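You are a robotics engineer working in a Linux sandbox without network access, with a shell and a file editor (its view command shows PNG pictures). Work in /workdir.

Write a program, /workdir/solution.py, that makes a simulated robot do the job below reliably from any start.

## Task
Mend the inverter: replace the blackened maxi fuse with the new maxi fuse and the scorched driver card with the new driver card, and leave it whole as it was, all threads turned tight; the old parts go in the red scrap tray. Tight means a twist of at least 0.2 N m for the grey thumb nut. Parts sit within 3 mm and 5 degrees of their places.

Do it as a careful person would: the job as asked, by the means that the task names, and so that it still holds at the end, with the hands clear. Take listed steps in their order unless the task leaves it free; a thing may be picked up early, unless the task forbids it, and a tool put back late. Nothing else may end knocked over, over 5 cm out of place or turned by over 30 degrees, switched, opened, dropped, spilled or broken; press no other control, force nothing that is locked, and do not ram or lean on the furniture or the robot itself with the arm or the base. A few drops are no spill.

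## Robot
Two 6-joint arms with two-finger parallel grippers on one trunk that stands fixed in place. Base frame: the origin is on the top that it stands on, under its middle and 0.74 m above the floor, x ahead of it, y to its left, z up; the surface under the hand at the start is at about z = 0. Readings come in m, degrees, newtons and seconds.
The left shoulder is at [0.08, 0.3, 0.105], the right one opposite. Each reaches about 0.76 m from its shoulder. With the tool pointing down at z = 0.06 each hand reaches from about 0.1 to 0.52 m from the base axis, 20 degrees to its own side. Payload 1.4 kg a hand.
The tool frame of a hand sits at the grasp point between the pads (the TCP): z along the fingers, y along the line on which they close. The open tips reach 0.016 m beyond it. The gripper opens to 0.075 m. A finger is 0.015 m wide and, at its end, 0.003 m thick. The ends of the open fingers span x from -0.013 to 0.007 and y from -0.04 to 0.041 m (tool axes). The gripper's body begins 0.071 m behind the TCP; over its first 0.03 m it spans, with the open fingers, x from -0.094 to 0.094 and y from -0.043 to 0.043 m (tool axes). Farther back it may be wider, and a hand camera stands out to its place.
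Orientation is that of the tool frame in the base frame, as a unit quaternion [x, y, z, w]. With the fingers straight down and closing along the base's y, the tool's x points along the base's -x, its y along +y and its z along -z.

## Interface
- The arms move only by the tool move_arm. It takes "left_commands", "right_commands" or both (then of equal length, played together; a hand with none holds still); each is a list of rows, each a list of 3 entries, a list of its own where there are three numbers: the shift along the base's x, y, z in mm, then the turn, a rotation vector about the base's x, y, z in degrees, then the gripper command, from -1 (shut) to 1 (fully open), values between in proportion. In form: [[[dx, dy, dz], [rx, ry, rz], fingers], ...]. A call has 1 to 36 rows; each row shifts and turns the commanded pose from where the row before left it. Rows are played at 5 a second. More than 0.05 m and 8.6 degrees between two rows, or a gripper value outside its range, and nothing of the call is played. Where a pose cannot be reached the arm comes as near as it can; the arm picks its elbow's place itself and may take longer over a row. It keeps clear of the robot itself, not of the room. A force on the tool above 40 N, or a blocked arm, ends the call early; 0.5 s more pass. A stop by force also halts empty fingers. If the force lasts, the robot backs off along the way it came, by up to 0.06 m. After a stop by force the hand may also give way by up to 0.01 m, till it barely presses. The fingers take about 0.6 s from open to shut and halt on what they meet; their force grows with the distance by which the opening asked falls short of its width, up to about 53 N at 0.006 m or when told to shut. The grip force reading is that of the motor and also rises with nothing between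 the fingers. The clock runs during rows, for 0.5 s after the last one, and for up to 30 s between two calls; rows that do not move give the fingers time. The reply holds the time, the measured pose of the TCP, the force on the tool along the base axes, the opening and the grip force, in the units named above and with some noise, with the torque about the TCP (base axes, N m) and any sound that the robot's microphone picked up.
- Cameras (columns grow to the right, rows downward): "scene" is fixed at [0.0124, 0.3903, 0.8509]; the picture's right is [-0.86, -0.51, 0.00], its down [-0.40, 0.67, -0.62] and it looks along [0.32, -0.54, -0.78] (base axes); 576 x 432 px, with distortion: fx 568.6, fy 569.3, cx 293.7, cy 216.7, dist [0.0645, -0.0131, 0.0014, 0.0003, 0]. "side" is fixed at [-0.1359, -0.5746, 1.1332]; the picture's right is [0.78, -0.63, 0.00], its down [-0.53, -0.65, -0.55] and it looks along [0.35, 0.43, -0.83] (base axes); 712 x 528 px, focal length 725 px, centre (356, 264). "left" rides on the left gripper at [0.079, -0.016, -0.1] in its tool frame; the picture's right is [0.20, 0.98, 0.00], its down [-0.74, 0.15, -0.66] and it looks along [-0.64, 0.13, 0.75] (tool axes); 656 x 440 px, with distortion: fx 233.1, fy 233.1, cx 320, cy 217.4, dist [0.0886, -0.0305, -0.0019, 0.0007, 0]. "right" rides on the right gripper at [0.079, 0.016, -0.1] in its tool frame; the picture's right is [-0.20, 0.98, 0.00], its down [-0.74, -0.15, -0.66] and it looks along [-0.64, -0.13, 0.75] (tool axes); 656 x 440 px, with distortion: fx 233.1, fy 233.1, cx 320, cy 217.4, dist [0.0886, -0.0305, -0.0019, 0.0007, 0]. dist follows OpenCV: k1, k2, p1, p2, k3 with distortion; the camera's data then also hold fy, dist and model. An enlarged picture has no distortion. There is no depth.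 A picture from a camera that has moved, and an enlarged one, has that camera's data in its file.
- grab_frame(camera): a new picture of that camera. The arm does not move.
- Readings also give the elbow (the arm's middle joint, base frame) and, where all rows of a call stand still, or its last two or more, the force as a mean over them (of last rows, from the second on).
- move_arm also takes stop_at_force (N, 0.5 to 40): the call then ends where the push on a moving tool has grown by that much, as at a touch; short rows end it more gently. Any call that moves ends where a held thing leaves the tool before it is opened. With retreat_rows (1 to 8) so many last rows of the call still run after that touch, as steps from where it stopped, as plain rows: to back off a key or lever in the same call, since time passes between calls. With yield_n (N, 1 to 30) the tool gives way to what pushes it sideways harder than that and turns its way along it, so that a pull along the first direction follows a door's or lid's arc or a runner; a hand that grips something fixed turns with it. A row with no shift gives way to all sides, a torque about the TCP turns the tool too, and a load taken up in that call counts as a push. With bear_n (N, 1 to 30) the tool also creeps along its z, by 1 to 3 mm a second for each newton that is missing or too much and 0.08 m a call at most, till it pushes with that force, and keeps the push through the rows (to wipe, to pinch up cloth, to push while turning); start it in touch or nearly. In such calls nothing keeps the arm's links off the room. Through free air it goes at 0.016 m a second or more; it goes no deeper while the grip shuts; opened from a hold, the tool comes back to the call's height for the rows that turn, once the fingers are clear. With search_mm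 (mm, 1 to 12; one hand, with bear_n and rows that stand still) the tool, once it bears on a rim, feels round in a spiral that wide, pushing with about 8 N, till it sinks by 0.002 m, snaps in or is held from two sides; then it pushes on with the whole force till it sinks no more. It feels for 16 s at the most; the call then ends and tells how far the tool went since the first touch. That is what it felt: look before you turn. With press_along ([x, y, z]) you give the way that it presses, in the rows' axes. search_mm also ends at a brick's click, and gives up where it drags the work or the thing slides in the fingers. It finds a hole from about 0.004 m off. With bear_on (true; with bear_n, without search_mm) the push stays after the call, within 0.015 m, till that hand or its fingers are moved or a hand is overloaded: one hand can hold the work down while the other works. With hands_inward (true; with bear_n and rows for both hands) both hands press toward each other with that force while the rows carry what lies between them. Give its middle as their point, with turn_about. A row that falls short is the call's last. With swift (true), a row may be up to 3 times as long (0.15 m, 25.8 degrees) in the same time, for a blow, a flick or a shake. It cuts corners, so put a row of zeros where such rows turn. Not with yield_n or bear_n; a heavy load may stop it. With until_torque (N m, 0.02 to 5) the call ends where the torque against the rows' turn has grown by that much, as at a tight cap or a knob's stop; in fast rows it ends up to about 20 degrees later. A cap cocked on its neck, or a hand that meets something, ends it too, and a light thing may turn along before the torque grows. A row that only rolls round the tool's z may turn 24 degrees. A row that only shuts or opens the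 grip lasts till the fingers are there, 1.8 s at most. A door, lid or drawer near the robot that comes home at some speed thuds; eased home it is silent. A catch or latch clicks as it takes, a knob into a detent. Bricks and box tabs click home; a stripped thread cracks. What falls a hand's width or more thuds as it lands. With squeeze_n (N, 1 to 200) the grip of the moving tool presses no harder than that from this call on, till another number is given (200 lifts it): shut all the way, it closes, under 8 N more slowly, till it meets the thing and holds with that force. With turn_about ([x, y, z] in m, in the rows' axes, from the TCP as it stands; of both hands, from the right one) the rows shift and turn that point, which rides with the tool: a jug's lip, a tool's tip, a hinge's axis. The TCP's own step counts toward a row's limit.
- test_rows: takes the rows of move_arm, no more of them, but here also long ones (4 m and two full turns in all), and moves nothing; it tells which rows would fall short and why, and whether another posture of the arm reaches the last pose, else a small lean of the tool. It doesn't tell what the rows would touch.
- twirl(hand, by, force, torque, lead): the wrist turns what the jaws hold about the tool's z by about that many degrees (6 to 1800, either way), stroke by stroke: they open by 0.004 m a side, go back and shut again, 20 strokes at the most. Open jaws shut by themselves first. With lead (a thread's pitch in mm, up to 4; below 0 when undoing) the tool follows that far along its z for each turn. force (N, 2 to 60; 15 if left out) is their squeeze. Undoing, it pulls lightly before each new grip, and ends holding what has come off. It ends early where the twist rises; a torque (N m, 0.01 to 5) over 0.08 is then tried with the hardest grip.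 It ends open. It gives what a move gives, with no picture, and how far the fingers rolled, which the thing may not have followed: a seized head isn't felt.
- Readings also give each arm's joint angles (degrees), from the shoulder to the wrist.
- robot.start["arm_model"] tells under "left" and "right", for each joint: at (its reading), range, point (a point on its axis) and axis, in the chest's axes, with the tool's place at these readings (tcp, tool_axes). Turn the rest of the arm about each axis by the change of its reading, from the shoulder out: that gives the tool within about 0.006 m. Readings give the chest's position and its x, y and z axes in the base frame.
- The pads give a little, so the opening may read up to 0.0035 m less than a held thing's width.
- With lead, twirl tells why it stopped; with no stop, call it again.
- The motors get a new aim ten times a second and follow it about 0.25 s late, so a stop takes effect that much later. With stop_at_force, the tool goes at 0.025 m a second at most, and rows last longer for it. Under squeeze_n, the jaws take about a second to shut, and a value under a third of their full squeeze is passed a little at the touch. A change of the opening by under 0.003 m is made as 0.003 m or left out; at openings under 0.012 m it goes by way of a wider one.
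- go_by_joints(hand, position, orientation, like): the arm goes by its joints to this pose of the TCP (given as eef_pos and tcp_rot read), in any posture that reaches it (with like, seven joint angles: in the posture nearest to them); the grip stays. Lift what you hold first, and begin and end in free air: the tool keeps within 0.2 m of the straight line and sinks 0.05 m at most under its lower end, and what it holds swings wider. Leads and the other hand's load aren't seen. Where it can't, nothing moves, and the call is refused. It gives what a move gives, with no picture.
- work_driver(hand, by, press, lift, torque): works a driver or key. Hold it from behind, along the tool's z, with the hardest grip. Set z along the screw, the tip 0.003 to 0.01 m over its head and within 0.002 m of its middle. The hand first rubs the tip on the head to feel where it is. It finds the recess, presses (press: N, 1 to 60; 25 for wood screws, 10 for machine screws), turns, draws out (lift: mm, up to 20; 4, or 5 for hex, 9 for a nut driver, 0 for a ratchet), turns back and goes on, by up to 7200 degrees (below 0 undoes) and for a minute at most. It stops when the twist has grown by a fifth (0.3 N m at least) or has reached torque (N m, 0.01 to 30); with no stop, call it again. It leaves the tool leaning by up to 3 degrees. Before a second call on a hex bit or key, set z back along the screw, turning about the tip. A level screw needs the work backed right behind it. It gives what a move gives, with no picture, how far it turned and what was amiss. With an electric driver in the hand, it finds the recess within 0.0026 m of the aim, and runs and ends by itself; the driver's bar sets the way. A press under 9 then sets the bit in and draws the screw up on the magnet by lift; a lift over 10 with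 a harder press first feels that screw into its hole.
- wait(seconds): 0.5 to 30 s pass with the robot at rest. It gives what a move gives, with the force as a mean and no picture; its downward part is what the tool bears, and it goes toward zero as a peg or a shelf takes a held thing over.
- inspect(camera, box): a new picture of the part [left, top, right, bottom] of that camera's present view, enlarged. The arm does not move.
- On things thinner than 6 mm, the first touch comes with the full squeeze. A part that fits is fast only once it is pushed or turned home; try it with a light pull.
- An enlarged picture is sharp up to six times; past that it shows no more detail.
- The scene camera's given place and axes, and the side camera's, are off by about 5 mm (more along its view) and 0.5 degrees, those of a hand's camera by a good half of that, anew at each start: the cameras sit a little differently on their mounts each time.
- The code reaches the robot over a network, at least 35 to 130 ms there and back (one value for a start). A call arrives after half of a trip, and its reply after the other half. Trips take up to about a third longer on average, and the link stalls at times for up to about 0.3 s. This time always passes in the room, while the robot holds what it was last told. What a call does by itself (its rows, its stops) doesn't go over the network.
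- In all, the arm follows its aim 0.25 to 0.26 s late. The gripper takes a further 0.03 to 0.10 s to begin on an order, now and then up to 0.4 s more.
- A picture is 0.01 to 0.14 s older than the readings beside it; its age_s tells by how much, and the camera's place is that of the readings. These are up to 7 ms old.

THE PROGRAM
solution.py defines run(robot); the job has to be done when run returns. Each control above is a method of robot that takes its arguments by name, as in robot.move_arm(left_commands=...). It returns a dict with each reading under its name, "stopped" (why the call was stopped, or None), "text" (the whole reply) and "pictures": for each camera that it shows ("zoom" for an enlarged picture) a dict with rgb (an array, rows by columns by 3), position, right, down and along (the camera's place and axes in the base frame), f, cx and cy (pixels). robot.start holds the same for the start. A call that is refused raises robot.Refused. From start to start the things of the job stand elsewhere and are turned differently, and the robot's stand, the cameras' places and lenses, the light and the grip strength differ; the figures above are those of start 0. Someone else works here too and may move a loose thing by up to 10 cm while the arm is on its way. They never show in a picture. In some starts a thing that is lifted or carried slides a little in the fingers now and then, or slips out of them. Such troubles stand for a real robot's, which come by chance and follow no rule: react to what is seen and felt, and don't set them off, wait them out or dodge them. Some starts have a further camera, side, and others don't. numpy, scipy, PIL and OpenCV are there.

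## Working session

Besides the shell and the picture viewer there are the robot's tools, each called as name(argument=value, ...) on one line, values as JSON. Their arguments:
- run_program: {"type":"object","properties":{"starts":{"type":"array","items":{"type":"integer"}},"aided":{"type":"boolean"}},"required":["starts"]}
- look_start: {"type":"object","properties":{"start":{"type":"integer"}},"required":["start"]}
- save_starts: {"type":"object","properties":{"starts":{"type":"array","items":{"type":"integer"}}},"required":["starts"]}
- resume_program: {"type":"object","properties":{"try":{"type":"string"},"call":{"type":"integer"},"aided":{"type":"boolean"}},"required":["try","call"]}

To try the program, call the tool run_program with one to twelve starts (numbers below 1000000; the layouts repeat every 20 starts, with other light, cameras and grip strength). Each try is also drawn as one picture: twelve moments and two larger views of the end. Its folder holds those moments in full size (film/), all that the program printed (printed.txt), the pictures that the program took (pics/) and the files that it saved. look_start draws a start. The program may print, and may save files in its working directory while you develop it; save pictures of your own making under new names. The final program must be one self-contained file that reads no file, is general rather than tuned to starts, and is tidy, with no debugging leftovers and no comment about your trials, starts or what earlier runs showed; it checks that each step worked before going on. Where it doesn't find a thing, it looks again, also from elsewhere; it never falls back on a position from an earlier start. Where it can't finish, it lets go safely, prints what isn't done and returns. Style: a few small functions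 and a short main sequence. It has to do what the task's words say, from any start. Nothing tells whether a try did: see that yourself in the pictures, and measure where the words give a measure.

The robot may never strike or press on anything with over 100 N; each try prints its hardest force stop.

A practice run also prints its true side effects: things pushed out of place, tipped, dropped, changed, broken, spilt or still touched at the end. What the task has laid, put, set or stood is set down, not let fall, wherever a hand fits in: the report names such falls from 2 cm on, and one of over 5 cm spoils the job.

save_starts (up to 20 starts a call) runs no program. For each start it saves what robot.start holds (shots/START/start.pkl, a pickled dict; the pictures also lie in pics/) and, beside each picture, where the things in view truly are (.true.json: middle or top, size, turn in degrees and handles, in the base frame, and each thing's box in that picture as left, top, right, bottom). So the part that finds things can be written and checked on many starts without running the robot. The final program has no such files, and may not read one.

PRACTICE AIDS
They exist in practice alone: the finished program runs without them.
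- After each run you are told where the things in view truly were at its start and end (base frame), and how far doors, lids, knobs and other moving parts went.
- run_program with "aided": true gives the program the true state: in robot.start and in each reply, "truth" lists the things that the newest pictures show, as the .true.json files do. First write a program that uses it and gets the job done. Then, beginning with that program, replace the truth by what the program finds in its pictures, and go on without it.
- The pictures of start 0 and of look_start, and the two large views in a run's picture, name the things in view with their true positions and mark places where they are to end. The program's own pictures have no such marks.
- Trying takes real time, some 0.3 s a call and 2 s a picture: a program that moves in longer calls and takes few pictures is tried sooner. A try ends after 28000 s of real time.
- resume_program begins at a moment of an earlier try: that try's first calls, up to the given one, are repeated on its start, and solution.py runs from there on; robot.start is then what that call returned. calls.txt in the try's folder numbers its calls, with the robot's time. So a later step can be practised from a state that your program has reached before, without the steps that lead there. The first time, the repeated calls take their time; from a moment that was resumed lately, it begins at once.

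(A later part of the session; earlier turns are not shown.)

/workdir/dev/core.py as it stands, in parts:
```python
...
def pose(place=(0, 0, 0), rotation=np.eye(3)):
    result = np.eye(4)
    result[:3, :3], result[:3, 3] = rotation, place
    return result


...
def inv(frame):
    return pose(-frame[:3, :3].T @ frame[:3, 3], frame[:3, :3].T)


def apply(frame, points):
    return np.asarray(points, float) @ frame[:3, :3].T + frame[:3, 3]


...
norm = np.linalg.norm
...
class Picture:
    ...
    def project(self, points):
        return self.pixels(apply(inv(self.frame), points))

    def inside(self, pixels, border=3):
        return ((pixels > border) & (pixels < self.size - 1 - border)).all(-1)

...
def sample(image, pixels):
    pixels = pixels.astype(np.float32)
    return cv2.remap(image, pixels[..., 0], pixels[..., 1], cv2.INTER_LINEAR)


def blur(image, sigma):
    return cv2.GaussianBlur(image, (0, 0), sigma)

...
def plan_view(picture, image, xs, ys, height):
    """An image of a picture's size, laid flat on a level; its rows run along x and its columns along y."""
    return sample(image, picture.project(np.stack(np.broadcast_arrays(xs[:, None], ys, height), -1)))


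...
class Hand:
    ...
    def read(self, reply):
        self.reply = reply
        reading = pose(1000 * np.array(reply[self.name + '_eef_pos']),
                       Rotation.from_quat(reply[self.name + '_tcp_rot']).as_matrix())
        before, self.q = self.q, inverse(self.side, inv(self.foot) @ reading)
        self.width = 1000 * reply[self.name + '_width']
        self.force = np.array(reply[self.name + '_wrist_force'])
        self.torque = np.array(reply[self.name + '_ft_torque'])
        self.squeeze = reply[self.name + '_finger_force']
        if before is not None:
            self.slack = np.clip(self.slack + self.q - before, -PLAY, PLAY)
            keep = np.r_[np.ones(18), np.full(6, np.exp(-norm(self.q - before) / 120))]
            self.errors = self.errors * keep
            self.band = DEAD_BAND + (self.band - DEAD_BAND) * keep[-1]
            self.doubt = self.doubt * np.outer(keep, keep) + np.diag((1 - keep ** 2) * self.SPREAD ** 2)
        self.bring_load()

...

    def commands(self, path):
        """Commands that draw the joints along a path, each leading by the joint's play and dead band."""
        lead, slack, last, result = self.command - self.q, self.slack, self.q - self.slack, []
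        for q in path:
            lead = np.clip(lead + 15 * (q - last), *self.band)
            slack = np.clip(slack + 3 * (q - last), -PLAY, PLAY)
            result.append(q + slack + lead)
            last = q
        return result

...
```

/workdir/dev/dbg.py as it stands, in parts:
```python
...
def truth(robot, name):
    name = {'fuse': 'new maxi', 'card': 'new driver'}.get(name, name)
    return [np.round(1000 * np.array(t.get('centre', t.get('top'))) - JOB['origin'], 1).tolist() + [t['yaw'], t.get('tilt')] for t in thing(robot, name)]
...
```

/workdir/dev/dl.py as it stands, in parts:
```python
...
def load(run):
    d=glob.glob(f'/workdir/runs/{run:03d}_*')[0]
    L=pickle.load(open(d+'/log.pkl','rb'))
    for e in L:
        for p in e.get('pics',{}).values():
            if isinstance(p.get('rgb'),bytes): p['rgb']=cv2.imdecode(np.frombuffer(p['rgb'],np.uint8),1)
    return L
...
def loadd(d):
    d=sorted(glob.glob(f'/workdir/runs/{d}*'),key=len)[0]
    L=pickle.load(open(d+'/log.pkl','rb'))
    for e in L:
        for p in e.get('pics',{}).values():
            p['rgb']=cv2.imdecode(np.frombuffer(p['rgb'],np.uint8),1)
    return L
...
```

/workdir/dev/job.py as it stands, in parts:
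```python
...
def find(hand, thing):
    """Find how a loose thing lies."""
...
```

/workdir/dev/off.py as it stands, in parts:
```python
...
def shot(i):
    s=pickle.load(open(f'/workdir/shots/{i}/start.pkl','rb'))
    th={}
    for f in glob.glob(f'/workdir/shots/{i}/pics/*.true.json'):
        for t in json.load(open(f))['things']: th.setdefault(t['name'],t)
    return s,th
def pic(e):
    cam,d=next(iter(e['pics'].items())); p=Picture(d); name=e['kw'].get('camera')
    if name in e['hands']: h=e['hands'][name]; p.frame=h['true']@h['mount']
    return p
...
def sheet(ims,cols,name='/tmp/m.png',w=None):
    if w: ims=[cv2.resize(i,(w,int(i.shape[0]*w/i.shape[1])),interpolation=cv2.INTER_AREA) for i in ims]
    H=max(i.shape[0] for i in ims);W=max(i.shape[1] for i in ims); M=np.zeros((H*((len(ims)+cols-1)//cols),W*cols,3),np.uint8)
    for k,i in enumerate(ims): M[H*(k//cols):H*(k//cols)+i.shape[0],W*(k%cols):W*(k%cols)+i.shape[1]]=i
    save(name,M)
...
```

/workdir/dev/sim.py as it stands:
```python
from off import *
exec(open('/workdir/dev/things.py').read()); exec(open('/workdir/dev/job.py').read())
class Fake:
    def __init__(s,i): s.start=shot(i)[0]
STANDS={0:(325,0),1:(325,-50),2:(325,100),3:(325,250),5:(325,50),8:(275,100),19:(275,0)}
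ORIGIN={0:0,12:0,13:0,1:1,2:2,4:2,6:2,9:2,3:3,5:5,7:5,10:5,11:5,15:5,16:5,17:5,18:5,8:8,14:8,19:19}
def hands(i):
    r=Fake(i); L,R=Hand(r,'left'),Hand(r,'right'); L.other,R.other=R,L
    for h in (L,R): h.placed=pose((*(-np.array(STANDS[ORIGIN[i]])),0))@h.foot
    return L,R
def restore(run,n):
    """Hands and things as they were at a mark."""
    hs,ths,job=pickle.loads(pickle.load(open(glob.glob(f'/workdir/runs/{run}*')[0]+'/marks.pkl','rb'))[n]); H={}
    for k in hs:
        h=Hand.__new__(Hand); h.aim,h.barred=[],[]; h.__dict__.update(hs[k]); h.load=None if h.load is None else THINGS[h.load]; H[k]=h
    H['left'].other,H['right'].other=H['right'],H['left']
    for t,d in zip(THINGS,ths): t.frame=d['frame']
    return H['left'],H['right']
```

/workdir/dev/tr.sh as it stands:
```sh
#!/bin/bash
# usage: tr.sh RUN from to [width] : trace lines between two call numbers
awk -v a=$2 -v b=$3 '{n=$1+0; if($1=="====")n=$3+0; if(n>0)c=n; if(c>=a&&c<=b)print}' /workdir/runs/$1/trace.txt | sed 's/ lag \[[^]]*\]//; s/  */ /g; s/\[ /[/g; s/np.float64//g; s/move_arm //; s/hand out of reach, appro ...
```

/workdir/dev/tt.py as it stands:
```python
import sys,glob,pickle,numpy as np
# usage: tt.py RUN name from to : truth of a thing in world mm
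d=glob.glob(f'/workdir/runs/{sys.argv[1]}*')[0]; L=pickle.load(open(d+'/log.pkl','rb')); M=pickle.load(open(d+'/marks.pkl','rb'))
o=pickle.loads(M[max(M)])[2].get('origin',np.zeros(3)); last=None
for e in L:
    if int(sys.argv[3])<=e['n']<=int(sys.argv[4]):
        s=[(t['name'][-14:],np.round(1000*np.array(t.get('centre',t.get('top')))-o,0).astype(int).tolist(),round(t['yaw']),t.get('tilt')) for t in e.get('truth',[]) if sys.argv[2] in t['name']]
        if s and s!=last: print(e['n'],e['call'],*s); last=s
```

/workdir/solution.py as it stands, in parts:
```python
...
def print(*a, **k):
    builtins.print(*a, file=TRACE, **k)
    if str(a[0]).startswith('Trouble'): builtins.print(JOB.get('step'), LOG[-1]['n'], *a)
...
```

View /tmp/m.png

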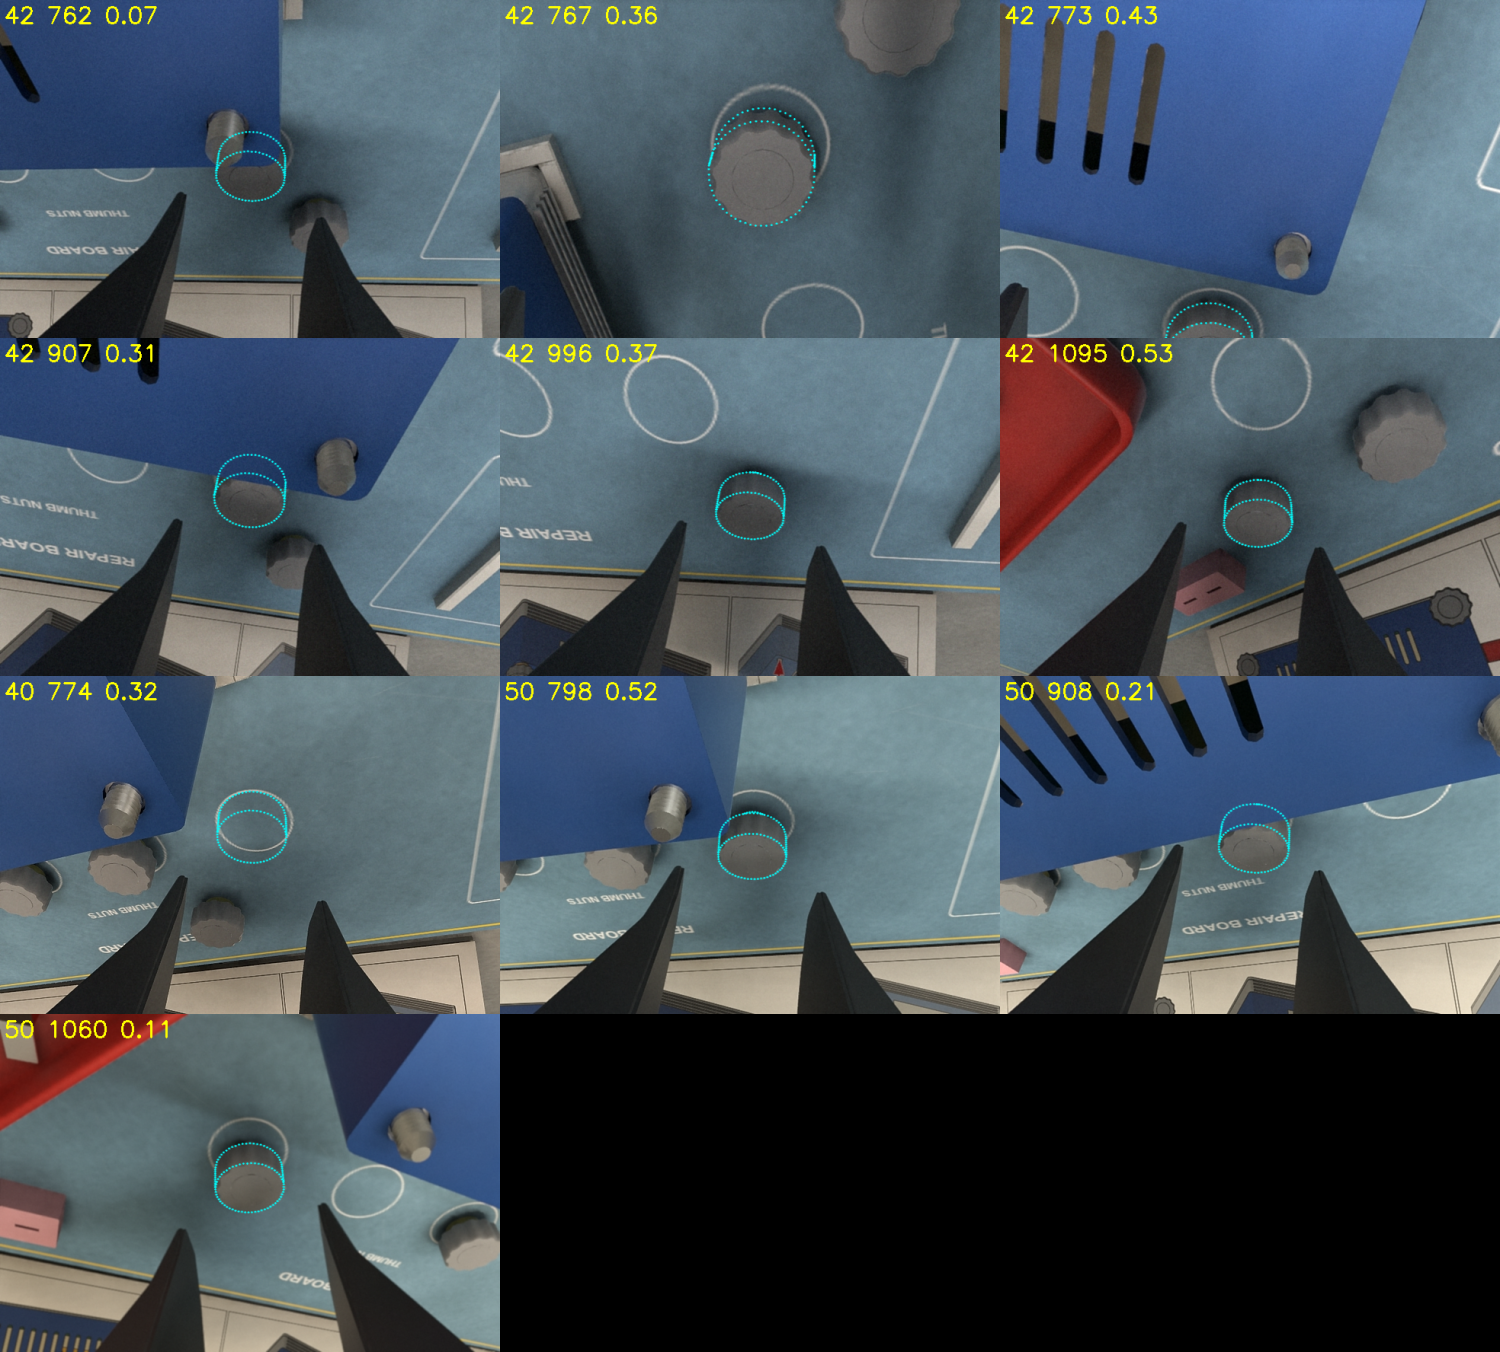

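```bash
cd /workdir && export PYTHONPATH=$PYTHONPATH:/workdir/dev && python3 dev/tt.py 029_start50 "new maxi" 40 575 | head; dev/tr.sh 029_start50 489 560 150 | grep -v "fix" | head -50; echo ....; dev/tr.sh 029_start50 1055 1100 150 | grep -v fix| tail -14;  dev/tr.sh 029_start50 1200 1212 150
```

```text
40 inspect ('new maxi fuse', [-38, -187, 13], -5, 90)
497 move_arm ('new maxi fuse', [-37, -186, 13], -6, 89)
500 move_arm ('new maxi fuse', [-37, -186, 13], -6, 90)
512 move_arm ('new maxi fuse', [-36, -184, 13], -21, 88)
513 move_arm ('new maxi fuse', [-37, -185, 42], -21, 88)
514 move_arm ('new maxi fuse', [-34, -183, 126], -21, 89)
515 move_arm ('new maxi fuse', [-157, -189, 128], 164, 79)
516 move_arm ('new maxi fuse', [-157, -190, 21], 164, 89)
519 move_arm ('new maxi fuse', [-156, -192, 22], 167, 87)
520 move_arm ('new maxi fuse', [-157, -195, 21], 167, 87)
489 covered 798 l p[58.8 -192.1 135.7] F [2.2 -2.9 0.4] w 74.9 0.0
==== mark 489 step 9 fit the new fuse t=732
490 travel l p[-57.5 284.4 151.9] e[0.8 -0.6 1.9][0.3 -0.4 -0. ] F [3.8 -0.8 2.1] w 74.9 0.1
chose gap 5.8 cost 6.4 47.5 yaw -25 pitch 20 [-30.7 -186.8 25.2] (33.5,)
492 travel r p[-31.6 -185.9 55.4] e[-1. 0.9 0.2][-0. 0.3 -0.3] F [1.1 -0.2 2.4] w 47.9 0.1
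494 seen new fuse 0.60 [-37.4 -204.7 11.2 64.3 -71.5 66.1] change [1.1 -1.1 -1.4] [0. 0.5 -0.3]
495 glide r p[-29.9 -187.8 41.4] e[-0.4 0. -0.4][-0. 0.4 0.2] F [-1.1 0.8 3.5] w 47.9 0.1
495 settle True r p[-29.9 -187.8 41.4] e[-0.4 0. -0.4][-0. 0.4 0.2] F [-1.1 0.8 3.5] w 47.9 0.1
496 glide r p[-30.6 -188.4 24.7] e[-1.1 -0.5 0.9][0. 0.5 -0.2] F [0.7 0.1 5.4] w 47.5 0.0
497 jaws 0 r p[-29.9 -187.8 24.6] F [0. -2.3 3.8] w 35.3 53.5
Trouble: the fingers have missed the new fuse.
500 jaws 49 r p[-32. -190.9 24.8] F [-0.3 -0.4 0.9] w 49.0 0.1
501 glide r p[-30. -189. 134.2] e[2. 1.9 -3.8][0.2 -0.3 -0. ] F [-1.4 -0.6 -2. ] w 49.0 0.0
502 travel r p[-71. -441.1 150.3] e[1.1 -1.1 0.3][-0.3 -0.2 0.3] F [4.3 -1.1 2.9] w 49.0 0.1
chose gap 4.3 cost 6.4 47.5 yaw -26 pitch 20 [-29.6 -187.9 23.7] (33.5,)
504 travel r p[-30.2 -187.5 53.7] e[-0.7 0.4 -0. ][-0. 0.3 -0.1] F [0.3 -0.6 2.5] w 49.0 0.0
506 seen new fuse 0.60 [-37.2 -203.5 11.1 63.5 -72. 65.5] change [0.4 1.2 -0.1] [0. -0.1 -0.9]
507 glide r p[-29.7 -186.1 41.1] e[-0.6 0.7 -0.6][0.1 0.6 -0.3] F [1.2 -1.5 2.7] w 49.0 0.1
510 settle True r p[-29.1 -187.3 40.8] e[0. -0.5 -0.8][0.2 0.5 -0.6] F [1.3 0.1 -2.3] w 49.0 0.0
511 glide r p[-31.3 -186.2 25. ] e[-2.2 0.6 1.4][-0.3 0.8 0.2] F [1.6 -0.7 6.8] w 49.0 0.0
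512 jaws 0 r p[-29.3 -185.6 24.6] F [0. -0.1 5.3] w 32.7 53.2
513 glide r p[-30.5 -186. 53. ] e[-1.2 -0.4 -1.6][-0.2 0.2 0.2] F [-0.4 -0.4 -3.9] w 32.7 52.9
chose gap 7.0 cost -4.9 50.7 yaw -200 pitch 19 [-164.2 -189.6 21.1] 
516 travel r p[-163.3 -189.1 32.9] e[0.9 0.6 -1.2][-0.1 0.1 -0.3] F [1.4 -1.1 2.5] w 32.7 52.7
518 seen new fuse 0.32 [-156.2 -173.8 18.5 -80.2 -66.4 -74.5] change [-0.9 -2.9 0.1] [-3.8 0.6 -9.9]
525 settle False r p[-163.3 -193.9 33.7] e[-0.8 -5.4 0.1][-2.2 0.8 -6.9] F [0.4 -0.5 0.6] w 32.7 52.8
526 glide r p[-164.2 -192.7 17.4] e[-1.7 -4.3 2.8][-2.3 0.9 -6.5] F [2.3 -0.7 7.6] w 32.7 52.9
527 jaws 51 r p[-161.5 -186.4 18.2] F [1.2 -0.5 6.4] w 50.5 0.1
528 glide r p[-161.4 -188.6 137.8] e[0.1 -2.2 -0.2][-0.8 -0.5 -1.1] F [-2. 0.1 -3.2] w 50.5 0.1
chose gap 5.9 cost 0.0 43.2 yaw 90 pitch 35 [-159.4 -199.9 16. ] ((28.8),)
530 travel r p[-159.5 -200.5 44.3] e[-0.1 -0.6 -1.8][-0.7 0.5 -0.3] F [-0.1 -0.3 3. ] w 42.6 0.0
532 seen new fuse 0.81 [-153.2 -175.4 4.6 -78.8 -62.9 -78.5] change [3.8 1.4 0.3] [-0.2 0. -12.6]
533 glide r p[-154.2 -197.4 37.5] e[4.2 0.7 3.2][-0.1 -1.5 2. ] F [4.4 -1.7 1.3] w 42.6 0.0
535 !! right OOR: row 1 (row 1: the arm would meet the robot's body; short by 0.005 m and 1.0 degrees)
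Trouble: the right arm was stopped on its way.
539 !! right OOR: row 2 (row 2: the arm would meet the robot's body; short by 0.012 m and 0.0 degrees)
chose gap 6.0 cost 2.0 43.2 yaw 77 pitch 0 [-156.2 -188.6 17.2] ((28.8),)
543 travel r p[-156.7 -190.3 45.5] e[-0.6 -1.7 -1.7][-0.5 0.2 0.5] F [-1.8 1.3 2.3] w 42.6 0.0
545 seen new fuse 0.77 [-153.5 -174.4 2.4 -77.3 -61.4 -79.6] change [-0.4 1. -2.6] [2. -0.3 -0.1]
546 glide r p[-157.7 -189.2 31.4] e[-1.2 -1.7 -1.2][-0.5 -0. -0.6] F [1.5 -0.2 2.8] w 42.6 0.0
549 settle True r p[-156.7 -187.8 32.8] e[-0.1 -0.2 0.2][-0.1 -0.5 -0.9] F [1.8 4.5 0.8] w 42.6 0.1
550 glide r p[-157.6 -190.6 15.8] e[-1. -3. 1.2][-0.4 0.2 -0.2] F [-1.9 1.8 4.4] w 42.6 0.1
551 jaws 0 r p[-158.5 -190.2 15.3] F [-1.6 0.6 4.5] w 28.1 53.3
552 glide r p[-158.7 -191.8 44.1] e[-0.2 -1.6 -1.2][-0.2 0.2 0.1] F [-3.2 0.6 -3.9] w 28.1 53.1
chose gap 7.0 cost -4.8 46.1 yaw -261 pitch -2 [-158.4 -217.4 20.8] 
555 travel r p[-159.8 -218.4 33.3] e[-1.4 -1. -0.4][-0.2 0.1 -0.2] F [1.1 0. 1.6] w 28.1 53.2
557 seen new fuse 0.65 [-161.4 -201.9 19.6 -62.1 -74.7 -64.4] change [-0.5 0.5 -0.3] [0.1 -2.2 -1.1]
559 settle True r p[-157.6 -218.1 35.1] e[-0.3 -0.3 1. ][0.5 -0.2 0.3] F [0.5 -1. -3. ] w 28.1 52.7
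560 glide r p[-159.1 -218.6 16.3] e[-1.8 -0.8 1.2][-0.4 -0.1 0. ] F [-0.4 -0.8 4. ] w 27.7 53.7
....
1081 seen nut 0.11 [118.7 26.5 28.5 2.7 -4.1 -82.5] change [-0.5 0.6 5. ] [2.7 -4.1 -82.5]
chose gap 20.0 cost 5.5 75 yaw -234 pitch -1 [153.3 -151. 91.5] 
1084 travel r p[151.6 -152.6 90.5] e[-1.7 -1.6 -1. ][0. -0.1 0. ] F [-7.6 -5.8 -3.2] w 74.9 0.0
1086 seen nut -0.13 [132.5 -191.7 28.5 0. 0. -90. ] change [-20.8 -40.7 7. ] [0. 0. -90.]
chose gap 20.0 cost 5.7 75 yaw -238 pitch 0 [132.5 -191.7 93.5] 
1089 travel r p[129.9 -191.4 96.1] e[-2.7 0.3 2.6][-0.1 0.1 0.1] F [-2.7 -0.7 -0.4] w 74.9 0.0
1091 seen nut -0.19 [104.3 -233.2 28.5 -0. -0.2 -79.1] change [-28.2 -41.6 5. ] [-0. -0.2 -79.1]
chose gap 20.0 cost 3.8 75 yaw -2 pitch 1 [104.3 -233.2 93.5] 
1094 travel r p[104. -233.3 96.4] e[-0.3 -0.1 2.9][0.1 -0.2 -0.5] F [-2.1 -1.5 -0.3] w 74.9 0.0
1096 seen nut -0.10 [90.5 -238. 28.5 1.8 -1. -76.3] change [-13.7 -4.7 5. ] [1.8 -1. -76.3]
chose gap 9.1 cost 10.3 75 yaw -161 pitch -3 [-331.9 163.4 121.5] 
1098 !! right OOR: row 15 (row 15: the arm would meet the other arm; short by 0.01 m and 3.0 degrees)
Trouble: the right arm was stopped on its way.
chose gap 6.0 cost 0.0 44 yaw 36 pitch 15 [118.6 -83.1 27.7] (25.8,)
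1200 fix r 62 [0.9 -0. 1.1 -0. 0. -0. ]
1201 seen nut -0.08 [90.1 -239.3 28.5 -0.2 1.1 -85.6] change [-14.3 -5. 5. ] [-0.2 1.1 -85.6]
chose gap 20.0 cost 3.8 75 yaw 4 pitch -1 [-373.9 117. 91.5] 
1204 travel r p[-375.8 116.3 94.6] e[-1.9 -0.7 3.1][0.2 0.1 0.2] F [-1. 0.9 3. ] w 74.9 0.1
1205 fix r 9 [-0.2 1.2 -0.3 -0.1 0. -0.2]
1206 seen nut -0.21 [-381.6 152.5 20.5 0.5 0.2 -82.1] change [-7.7 35.6 -1. ] [0.5 0.2 -82.1]
chose gap 20.0 cost 8.2 75 yaw -217 pitch 12 [-381.6 152.6 85.5] 
1208 !! right OOR: row 3 (row 3: the arm would meet the other arm; short by 0.001 m and 12.0 degrees)
Trouble: the right arm was stopped on its way.
chose gap 6.0 cost 0.0 44 yaw 36 pitch 15 [118.6 -83.1 27.7] (25.8,)
```

```bash
cd /workdir && sed -n 1,12p runs/029_start42/calls.txt | cut -c1-200; python3 - <<'EOF'
import collections
rows=[l.split() for l in open('/workdir/runs/029_start42/calls.txt') if l[0].isdigit()]
c=collections.Counter(r[3] for r in rows); print(c)
t=collections.Counter()
for a,b in zip(rows,rows[1:]): t[b[3]]+=float(b[1])-float(a[1])
print(t)
EOF
ls -la --time-style=full-iso runs/029_start42/{solution.py,trace.txt} runs/029_start49/trace.txt runs/029_start44/trace.txt | cut -c25-
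```

```text
1 0.1 s grab_frame
2 0.6 s grab_frame
3 2.1 s move_arm
4 3.9 s move_arm
5 5.1 s move_arm
6 5.9 s move_arm
7 6.0 s inspect
8 7.1 s move_arm
9 7.2 s inspect
10 8.2 s move_arm
11 8.3 s inspect
12 9.8 s move_arm
Counter({'move_arm': 1086, 'grab_frame': 101, 'inspect': 99, 'go_by_joints': 8})
Counter({'move_arm': 1900.800000000001, 'inspect': 13.200000000000045, 'grab_frame': 11.599999999998643, 'go_by_joints': 7.000000000000227})
  82121 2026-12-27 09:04:31.758434503 +0000 runs/029_start42/solution.py
 105347 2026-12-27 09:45:59.400113245 +0000 runs/029_start42/trace.txt
   5051 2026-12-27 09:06:00.972220956 +0000 runs/029_start44/trace.txt
  57043 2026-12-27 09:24:56.280169970 +0000 runs/029_start49/trace.txt
```

```bash
cd /workdir && export PYTHONPATH=$PYTHONPATH:/workdir/dev && cat > dev/jumps.py <<'EOF'
import sys,glob,pickle,numpy as np,re,bisect
# usage: jumps.py RUN [mm] [lines] : things that moved with no hand near, or moved in the hand (static moments only)
np.set_printoptions(precision=0,suppress=True,linewidth=200); N=np.linalg.norm
for d in sorted(glob.glob(f'/workdir/runs/{sys.argv[1]}*')):
    L=pickle.load(open(d+'/log.pkl','rb')); M=pickle.load(open(d+'/marks.pkl','rb')); ks=sorted(M); S=[pickle.loads(M[k])[2].get('step') for k in ks]
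    o=pickle.loads(M[max(M)])[2].get('origin',np.zeros(3)); last={}; out=[]
    for e,nx in zip(L,L[1:]):
        if not e.get('truth') or len(e['hands'])<2 or e['call']!='move_arm': continue
        rows=next(v for k,v in e['kw'].items() if 'commands' in k); static=not any(rows[-1][0]) and not any(rows[-1][1])
        H={k:(h['true'],h['width'],e[k+'_finger_force']) for k,h in nx['hands'].items()}; nuts=[t for t in e['truth'] if 'nut' in t['name']]
        for t in e['truth']:
            name=t['name'][-12:]
            if 'nut' in name:
                if len(nuts)<4: continue
                name='nut%d'%[id(x) for x in nuts].index(id(t))
            p=1000*np.array(t.get('centre',t.get('top')))-o; k=min(H,key=lambda k:N(H[k][0][:3,3]-p)); rel=H[k][0][:3,:3].T@(p-H[k][0][:3,3]); held=N(rel)<45 and H[k][2]>20
            if held and not static: continue
            if name in last:
                n0,q,k0,rel0,held0,t0=last[name]; head=f'  {n0}-{e["n"]} s{S[bisect.bisect(ks,e["n"])-1]} {name}'
                if held and held0 and k==k0 and N(rel-rel0)>float((sys.argv+[3])[2]) and N(p-q)>15: out.append(f'{head} SLID {rel0}->{rel} at {p} tilt {t.get("tilt")}')
                elif not held and not held0 and N(p-q)>3: out.append(f'{head} MOVED {q}->{p} yaw {t0["yaw"]:.0f}->{t["yaw"]:.0f} tilt {t0.get("tilt")}->{t.get("tilt")} hand {N(rel0):.0f},{N(rel):.0f}')
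                elif held0 and not held and N(p-q)>10: out.append(f'{head} FELL {q}->{p} tilt {t0.get("tilt")}->{t.get("tilt")} w {H[k0][1]:.0f}')
            last[name]=(e['n'],p,k,rel,held,t)
    print(d[14:]); print('\n'.join(out[:int((sys.argv+[3,12])[3] if len(sys.argv)>3 else 12)]))
EOF
python3 dev/jumps.py 029 3 10 | cut -c1-150
```

```text
029_start40
  275-277 s4 nut2 SLID [ 2. -1. 11.]->[-2. -1. 10.] at [121. -83. 131.] tilt 0
  373-375 s5 nut3 SLID [ 3.  0. 12.]->[-1. -0. 12.] at [119. -25. 130.] tilt 6
  403-405 s6 verter cover SLID [12.  1. 39.]->[11. -2. 38.] at [-16. 243. 140.] tilt 2
  433-433 s7  driver card MOVED [-145. -297.    7.]->[-22. -25.  41.] yaw 59->-90 tilt 78->0 hand 202,312
  433-434 s7  driver card MOVED [-22. -25.  41.]->[-145. -297.    7.] yaw -90->59 tilt 0->78 hand 312,202
  434-434 s7  driver card MOVED [-145. -297.    7.]->[-22. -25.  41.] yaw 59->-90 tilt 78->0 hand 202,312
  434-435 s8  driver card MOVED [-22. -25.  41.]->[-145. -297.    7.] yaw -90->59 tilt 0->78 hand 312,202
  435-435 s8  driver card MOVED [-145. -297.    7.]->[-22. -25.  41.] yaw 59->-90 tilt 78->0 hand 202,326
  435-436 s8  driver card MOVED [-22. -25.  41.]->[-145. -297.    7.] yaw -90->59 tilt 0->78 hand 326,202
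  436-436 s8  driver card MOVED [-145. -297.    7.]->[-22. -25.  41.] yaw 59->-90 tilt 78->0 hand 202,348
029_start41
  108-110 s2 nut0 SLID [-1.  1. 12.]->[0. 1. 8.] at [118.  86. 130.] tilt 0
  262-264 s4 nut2 SLID [-0. -2. 12.]->[ 1. -1. 10.] at [115. -86. 127.] tilt 1
029_start42
  108-110 s2 nut0 SLID [-4.  1. 13.]->[-1.  3. 10.] at [118.  87. 127.] tilt 1
  243-245 s4 nut2 SLID [ 1. -3. 12.]->[15.  1. 25.] at [ 148. -108.  104.] tilt 6
  245-246 s4 nut2 SLID [15.  1. 25.]->[ 3.  1. 13.] at [ 150. -111.   32.] tilt 2
  342-344 s5 nut3 SLID [ 0. -2. 12.]->[14.  1. 22.] at [155. -60. 115.] tilt 2
  344-345 s5 nut3 SLID [14.  1. 22.]->[ 1. -0. 13.] at [146. -56.  24.] tilt 2
  393-393 s7  driver card MOVED [ -67. -318.   12.]->[-22. -24.  41.] yaw 12->-90 tilt 80->0 hand 185,312
  393-394 s7  driver card MOVED [-22. -24.  41.]->[ -67. -318.   12.] yaw -90->12 tilt 0->80 hand 312,185
  394-394 s7  driver card MOVED [ -67. -318.   12.]->[-22. -24.  41.] yaw 12->-90 tilt 80->0 hand 185,313
  394-395 s8  driver card MOVED [-22. -24.  41.]->[ -67. -318.   12.] yaw -90->12 tilt 0->80 hand 313,185
  395-395 s8  driver card MOVED [ -67. -318.   12.]->[-22. -24.  41.] yaw 12->-90 tilt 80->0 hand 185,327
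029_start43
  110-112 s2 nut0 SLID [ 1. -4. 12.]->[-1.  3. 13.] at [116. 113. 126.] tilt 1
  183-185 s3 nut1 SLID [ 1. -2. 13.]->[ 1.  1. 14.] at [148.  57. 125.] tilt 1
  251-253 s4 nut2 SLID [-1. -3. 12.]->[21.  2. 32.] at [ 123. -256.  104.] tilt 2
  253-254 s4 nut2 SLID [21.  2. 32.]->[ 1.  2. 15.] at [ 118. -251.   23.] tilt 1
  346-348 s6 verter cover SLID [ 1. -2. 38.]->[ 1.  1. 38.] at [-17. 250. 137.] tilt 1
  372-372 s7  driver card MOVED [-209. -300.    4.]->[-22. -24.  41.] yaw 82->-90 tilt 80->0 hand 328,312
  372-373 s7  driver card MOVED [-22. -24.  41.]->[-209. -300.    4.] yaw -90->82 tilt 0->80 hand 312,328
  373-373 s7  driver card MOVED [-209. -300.    4.]->[-22. -24.  41.] yaw 82->-90 tilt 80->0 hand 328,312
  373-374 s7  driver card MOVED [-22. -24.  41.]->[-209. -300.    4.] yaw -90->82 tilt 0->80 hand 312,328
  374-374 s7  driver card MOVED [-209. -300.    4.]->[-22. -24.  41.] yaw 82->-90 tilt 80->0 hand 328,314
029_start44

029_start48
  124-126 s2 nut0 SLID [-2. -2. 13.]->[-1.  2. 12.] at [117.  88. 125.] tilt 0
  342-345 s4 nut2 SLID [-0. -2. 12.]->[-1.  1. 12.] at [ 120. -106.  121.] tilt 0
  448-449 s5 nut3 FELL [ 55. -86.  97.]->[ 71. -84.  83.] tilt 2->95 w 44
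  449-450 s5 nut3 MOVED [ 71. -84.  83.]->[ 94. -93.  22.] yaw -135->-89 tilt 95->136 hand 30,92
029_start49
  271-273 s4 nut2 SLID [-0. -2. 12.]->[ 0.  1. 13.] at [ 121. -107.  127.] tilt 9
  361-362 s5 verter guard MOVED [-1.  3. 72.]->[52.  1. 94.] yaw -90->-47 tilt 2->19 hand 109,105
  361-362 s5 verter cover MOVED [-1.  2. 70.]->[53.  1. 92.] yaw -90->-47 tilt 2->19 hand 109,105
  361-362 s5 rter chassis MOVED [-1.  8. 51.]->[53.  1. 71.] yaw -90->-47 tilt 2->19 hand 122,119
  362-363 s5 verter guard MOVED [52.  1. 94.]->[79.  6. 78.] yaw -47->-36 tilt 19->8 hand 105,97
  362-363 s5 verter cover MOVED [53.  1. 92.]->[79.  5. 76.] yaw -47->-36 tilt 19->8 hand 105,98
  362-363 s5 nut3 SLID [-2. -3. 12.]->[-4.  2.  9.] at [182.  -1.  92.] tilt 8
  362-363 s5 rter chassis MOVED [53.  1. 71.]->[72.  7. 57.] yaw -47->-36 tilt 19->8 hand 119,110
  374-375 s6 verter guard MOVED [79.  6. 78.]->[68.  3. 76.] yaw -36->-36 tilt 8->5 hand 94,110
  374-375 s6 verter cover MOVED [78.  5. 76.]->[68.  2. 74.] yaw -36->-36 tilt 8->5 hand 95,111
029_start50
  437-437 s7  driver card MOVED [-137. -275.    8.]->[-22. -24.  41.] yaw 128->-90 tilt 78->0 hand 229,313
  437-438 s7  driver card MOVED [-22. -24.  41.]->[-137. -275.    8.] yaw -90->128 tilt 0->78 hand 313,229
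  438-438 s7  driver card MOVED [-137. -275.    8.]->[-22. -24.  41.] yaw 128->-90 tilt 78->0 hand 229,314
  438-439 s8  driver card MOVED [-22. -24.  41.]->[-137. -275.    8.] yaw -90->128 tilt 0->78 hand 314,229
  439-439 s8  driver card MOVED [-137. -275.    8.]->[-22. -24.  41.] yaw 128->-90 tilt 78->0 hand 229,330
  439-440 s8  driver card MOVED [-22. -24.  41.]->[-137. -275.    8.] yaw -90->128 tilt 0->78 hand 330,229
  440-440 s8  driver card MOVED [-137. -275.    8.]->[-22. -24.  41.] yaw 128->-90 tilt 78->0 hand 229,330
  440-441 s8  driver card MOVED [-22. -24.  41.]->[-137. -275.    8.] yaw -90->128 tilt 0->78 hand 330,190
  441-441 s8  driver card MOVED [-137. -275.    8.]->[-22. -24.  41.] yaw 128->-90 tilt 78->0 hand 190,170
  441-443 s8  driver card MOVED [-22. -24.  41.]->[-137. -275.    8.] yaw -90->128 tilt 0->78 hand 170,230
```

```bash
cd /workdir && export PYTHONPATH=$PYTHONPATH:/workdir/dev && cat > /tmp/c.py <<'EOF'
from sim import *
ims=[]
for run in ('029_start40','029_start41','029_start42','029_start43','029_start44','029_start48','029_start49','029_start50'):
  L=loadd(run)
  for cam in ('left','right'):
    e=[e for e in L if e['call']=='grab_frame' and e['kw']['camera']==cam][0]
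    im=pic(e).rgb.astype(np.uint8); cv2.putText(im,f"{run[-2:]} {cam}",(5,30),0,1,(255,255,0),2); ims.append(im)
sheet(ims,4,w=380)
EOF
python3 /tmp/c.py
```

```text
(no output)
```

View /tmp/m.png

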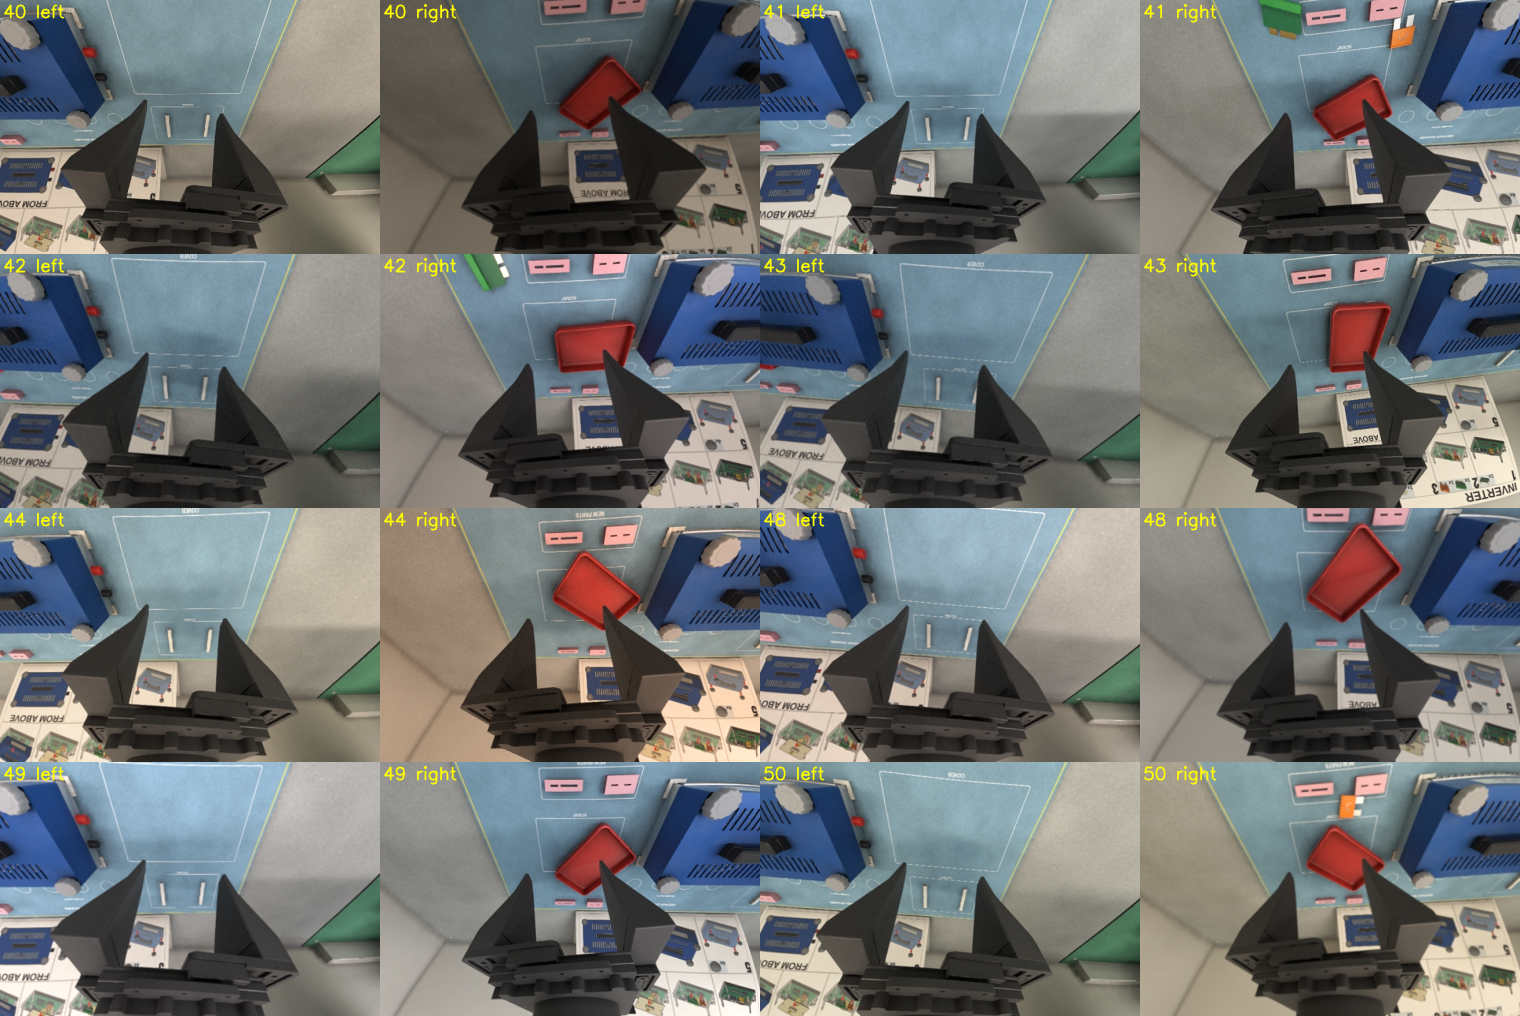

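```bash
cd /workdir && export PYTHONPATH=$PYTHONPATH:/workdir/dev && cat > /tmp/c.py <<'EOF'
from sim import *
np.set_printoptions(precision=2,suppress=True,linewidth=200)
for run in ('029_start40','029_start41','029_start42','029_start43','029_start44','029_start48','029_start49','029_start50'):
  L=loadd(run)
  for cam in ('left','right'):
    out=[]
    for e in [e for e in L if e['call']=='grab_frame' and e['kw']['camera']==cam][:60]:
        p=pic(e); pts=np.stack(np.meshgrid(np.arange(-100,200,10),np.arange(-370,371,10),[8]),-1).reshape(-1,3)
        loc=apply(inv(p.frame),pts); px=p.project(pts); ok=p.inside(px)&(loc[:,2]>20)&(norm(loc[:,:2],axis=1)<1.7*loc[:,2])
        if ok.sum()<50: continue
        c=sample(blur(p.rgb,1),px[ok][None])[0]+1; r,b=c[:,0]/c[:,1],c[:,2]/c[:,1]
        m=(r<.97)&(r>.55)&(b>.85)&(b<1.35)&(b>r*1.02)&(c[:,1]>60)
        if m.sum()>40: out.append([np.median(r[m]),np.median(b[m]),np.median(c[m,1]),*np.percentile(r[m],[15,85]),*np.percentile(b[m],[15,85])])
    out=np.array(out); print(run[-2:],cam,len(out),'med',np.median(out,0),'r',out[:,0].min().round(2),out[:,0].max().round(2),'b',out[:,1].min().round(2),out[:,1].max().round(2))
EOF
python3 /tmp/c.py
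```

```text
40 left 32 med [  0.84   1.03 137.1    0.84   0.86   1.03   1.05] r 0.84 0.86 b 1.03 1.04
40 right 26 med [  0.84   1.05 100.93   0.83   0.87   1.04   1.06] r 0.83 0.86 b 1.04 1.05
41 left 46 med [  0.8    1.11 153.47   0.79   0.82   1.1    1.11] r 0.79 0.81 b 1.1 1.11
41 right 13 med [  0.81   1.09 142.4    0.8    0.84   1.08   1.1 ] r 0.81 0.81 b 1.09 1.09
42 left 60 med [  0.81   1.09 129.93   0.8    0.84   1.08   1.11] r 0.8 0.83 b 1.08 1.1
42 right 20 med [  0.83   1.12 142.11   0.82   0.86   1.1    1.13] r 0.82 0.87 b 1.1 1.12
43 left 28 med [  0.8    1.1  127.52   0.79   0.83   1.08   1.12] r 0.79 0.84 b 1.08 1.11
43 right 12 med [  0.81   1.06 139.27   0.8    0.88   1.04   1.07] r 0.8 0.83 b 1.05 1.06
44 left 4 med [  0.85   1.03 158.88   0.84   0.87   1.02   1.04] r 0.85 0.85 b 1.03 1.03
44 right 12 med [  0.92   0.99 141.11   0.91   0.93   0.98   1.  ] r 0.92 0.93 b 0.99 0.99
48 left 18 med [  0.84   1.07 148.94   0.83   0.86   1.06   1.08] r 0.83 0.85 b 1.07 1.08
48 right 7 med [  0.8    1.11 128.25   0.79   0.84   1.1    1.12] r 0.8 0.82 b 1.1 1.11
49 left 58 med [  0.82   1.13 151.65   0.8    0.84   1.12   1.14] r 0.8 0.82 b 1.12 1.13
49 right 7 med [  0.79   1.13 149.82   0.78   0.83   1.12   1.14] r 0.79 0.8 b 1.12 1.13
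50 left 39 med [  0.83   1.04 160.23   0.82   0.86   1.03   1.05] r 0.82 0.84 b 1.03 1.05
50 right 60 med [  0.84   1.02 148.65   0.83   0.87   1.     1.03] r 0.84 0.87 b 1.01 1.02
```

```bash
cd /workdir && export PYTHONPATH=$PYTHONPATH:/workdir/dev
cat > /tmp/c.py <<'EOF'
from sim import *
np.set_printoptions(precision=2,suppress=True,linewidth=200)
def tint(p):
    c=plan_view(p,blur(p.rgb,1),np.arange(-100,200,6.),np.arange(-370,371,6.),8).reshape(-1,3)+1; r=c/c[:,1:2]
    m=(r[:,0]<.97*r[:,2])&(r[:,0]>.62*r[:,2])&(c[:,1]>60); return np.median(r[m],0),m.sum()
out={'scene':[],'side':[]}
for i in range(20):
    s,th=shot(i)
    for cam in out:
        if cam in s['pictures']:
            p=Picture(s['pictures'][cam]); p.frame=pose((*(-np.array(STANDS[ORIGIN[i]])),0))@p.frame
            t,n=tint(p); c=blur(p.rgb,1).reshape(-1,3)+1; m=np.median(c/c[:,1:2],0); out[cam].append([*t[::2],*m[::2],*(t/m)[::2]])
for cam in out: a=np.array(out[cam]); print(cam,len(a),a.min(0),np.median(a,0),a.max(0))
EOF
python3 /tmp/c.py
```

```text
scene 20 [0.77 1.05 0.99 0.89 0.78 1.14] [0.8  1.1  1.02 0.95 0.79 1.16] [0.85 1.13 1.07 0.99 0.8  1.17]
side 20 [0.76 1.05 0.97 0.9  0.77 1.14] [0.8  1.09 1.02 0.95 0.79 1.16] [0.91 1.17 1.16 1.01 0.8  1.18]
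```

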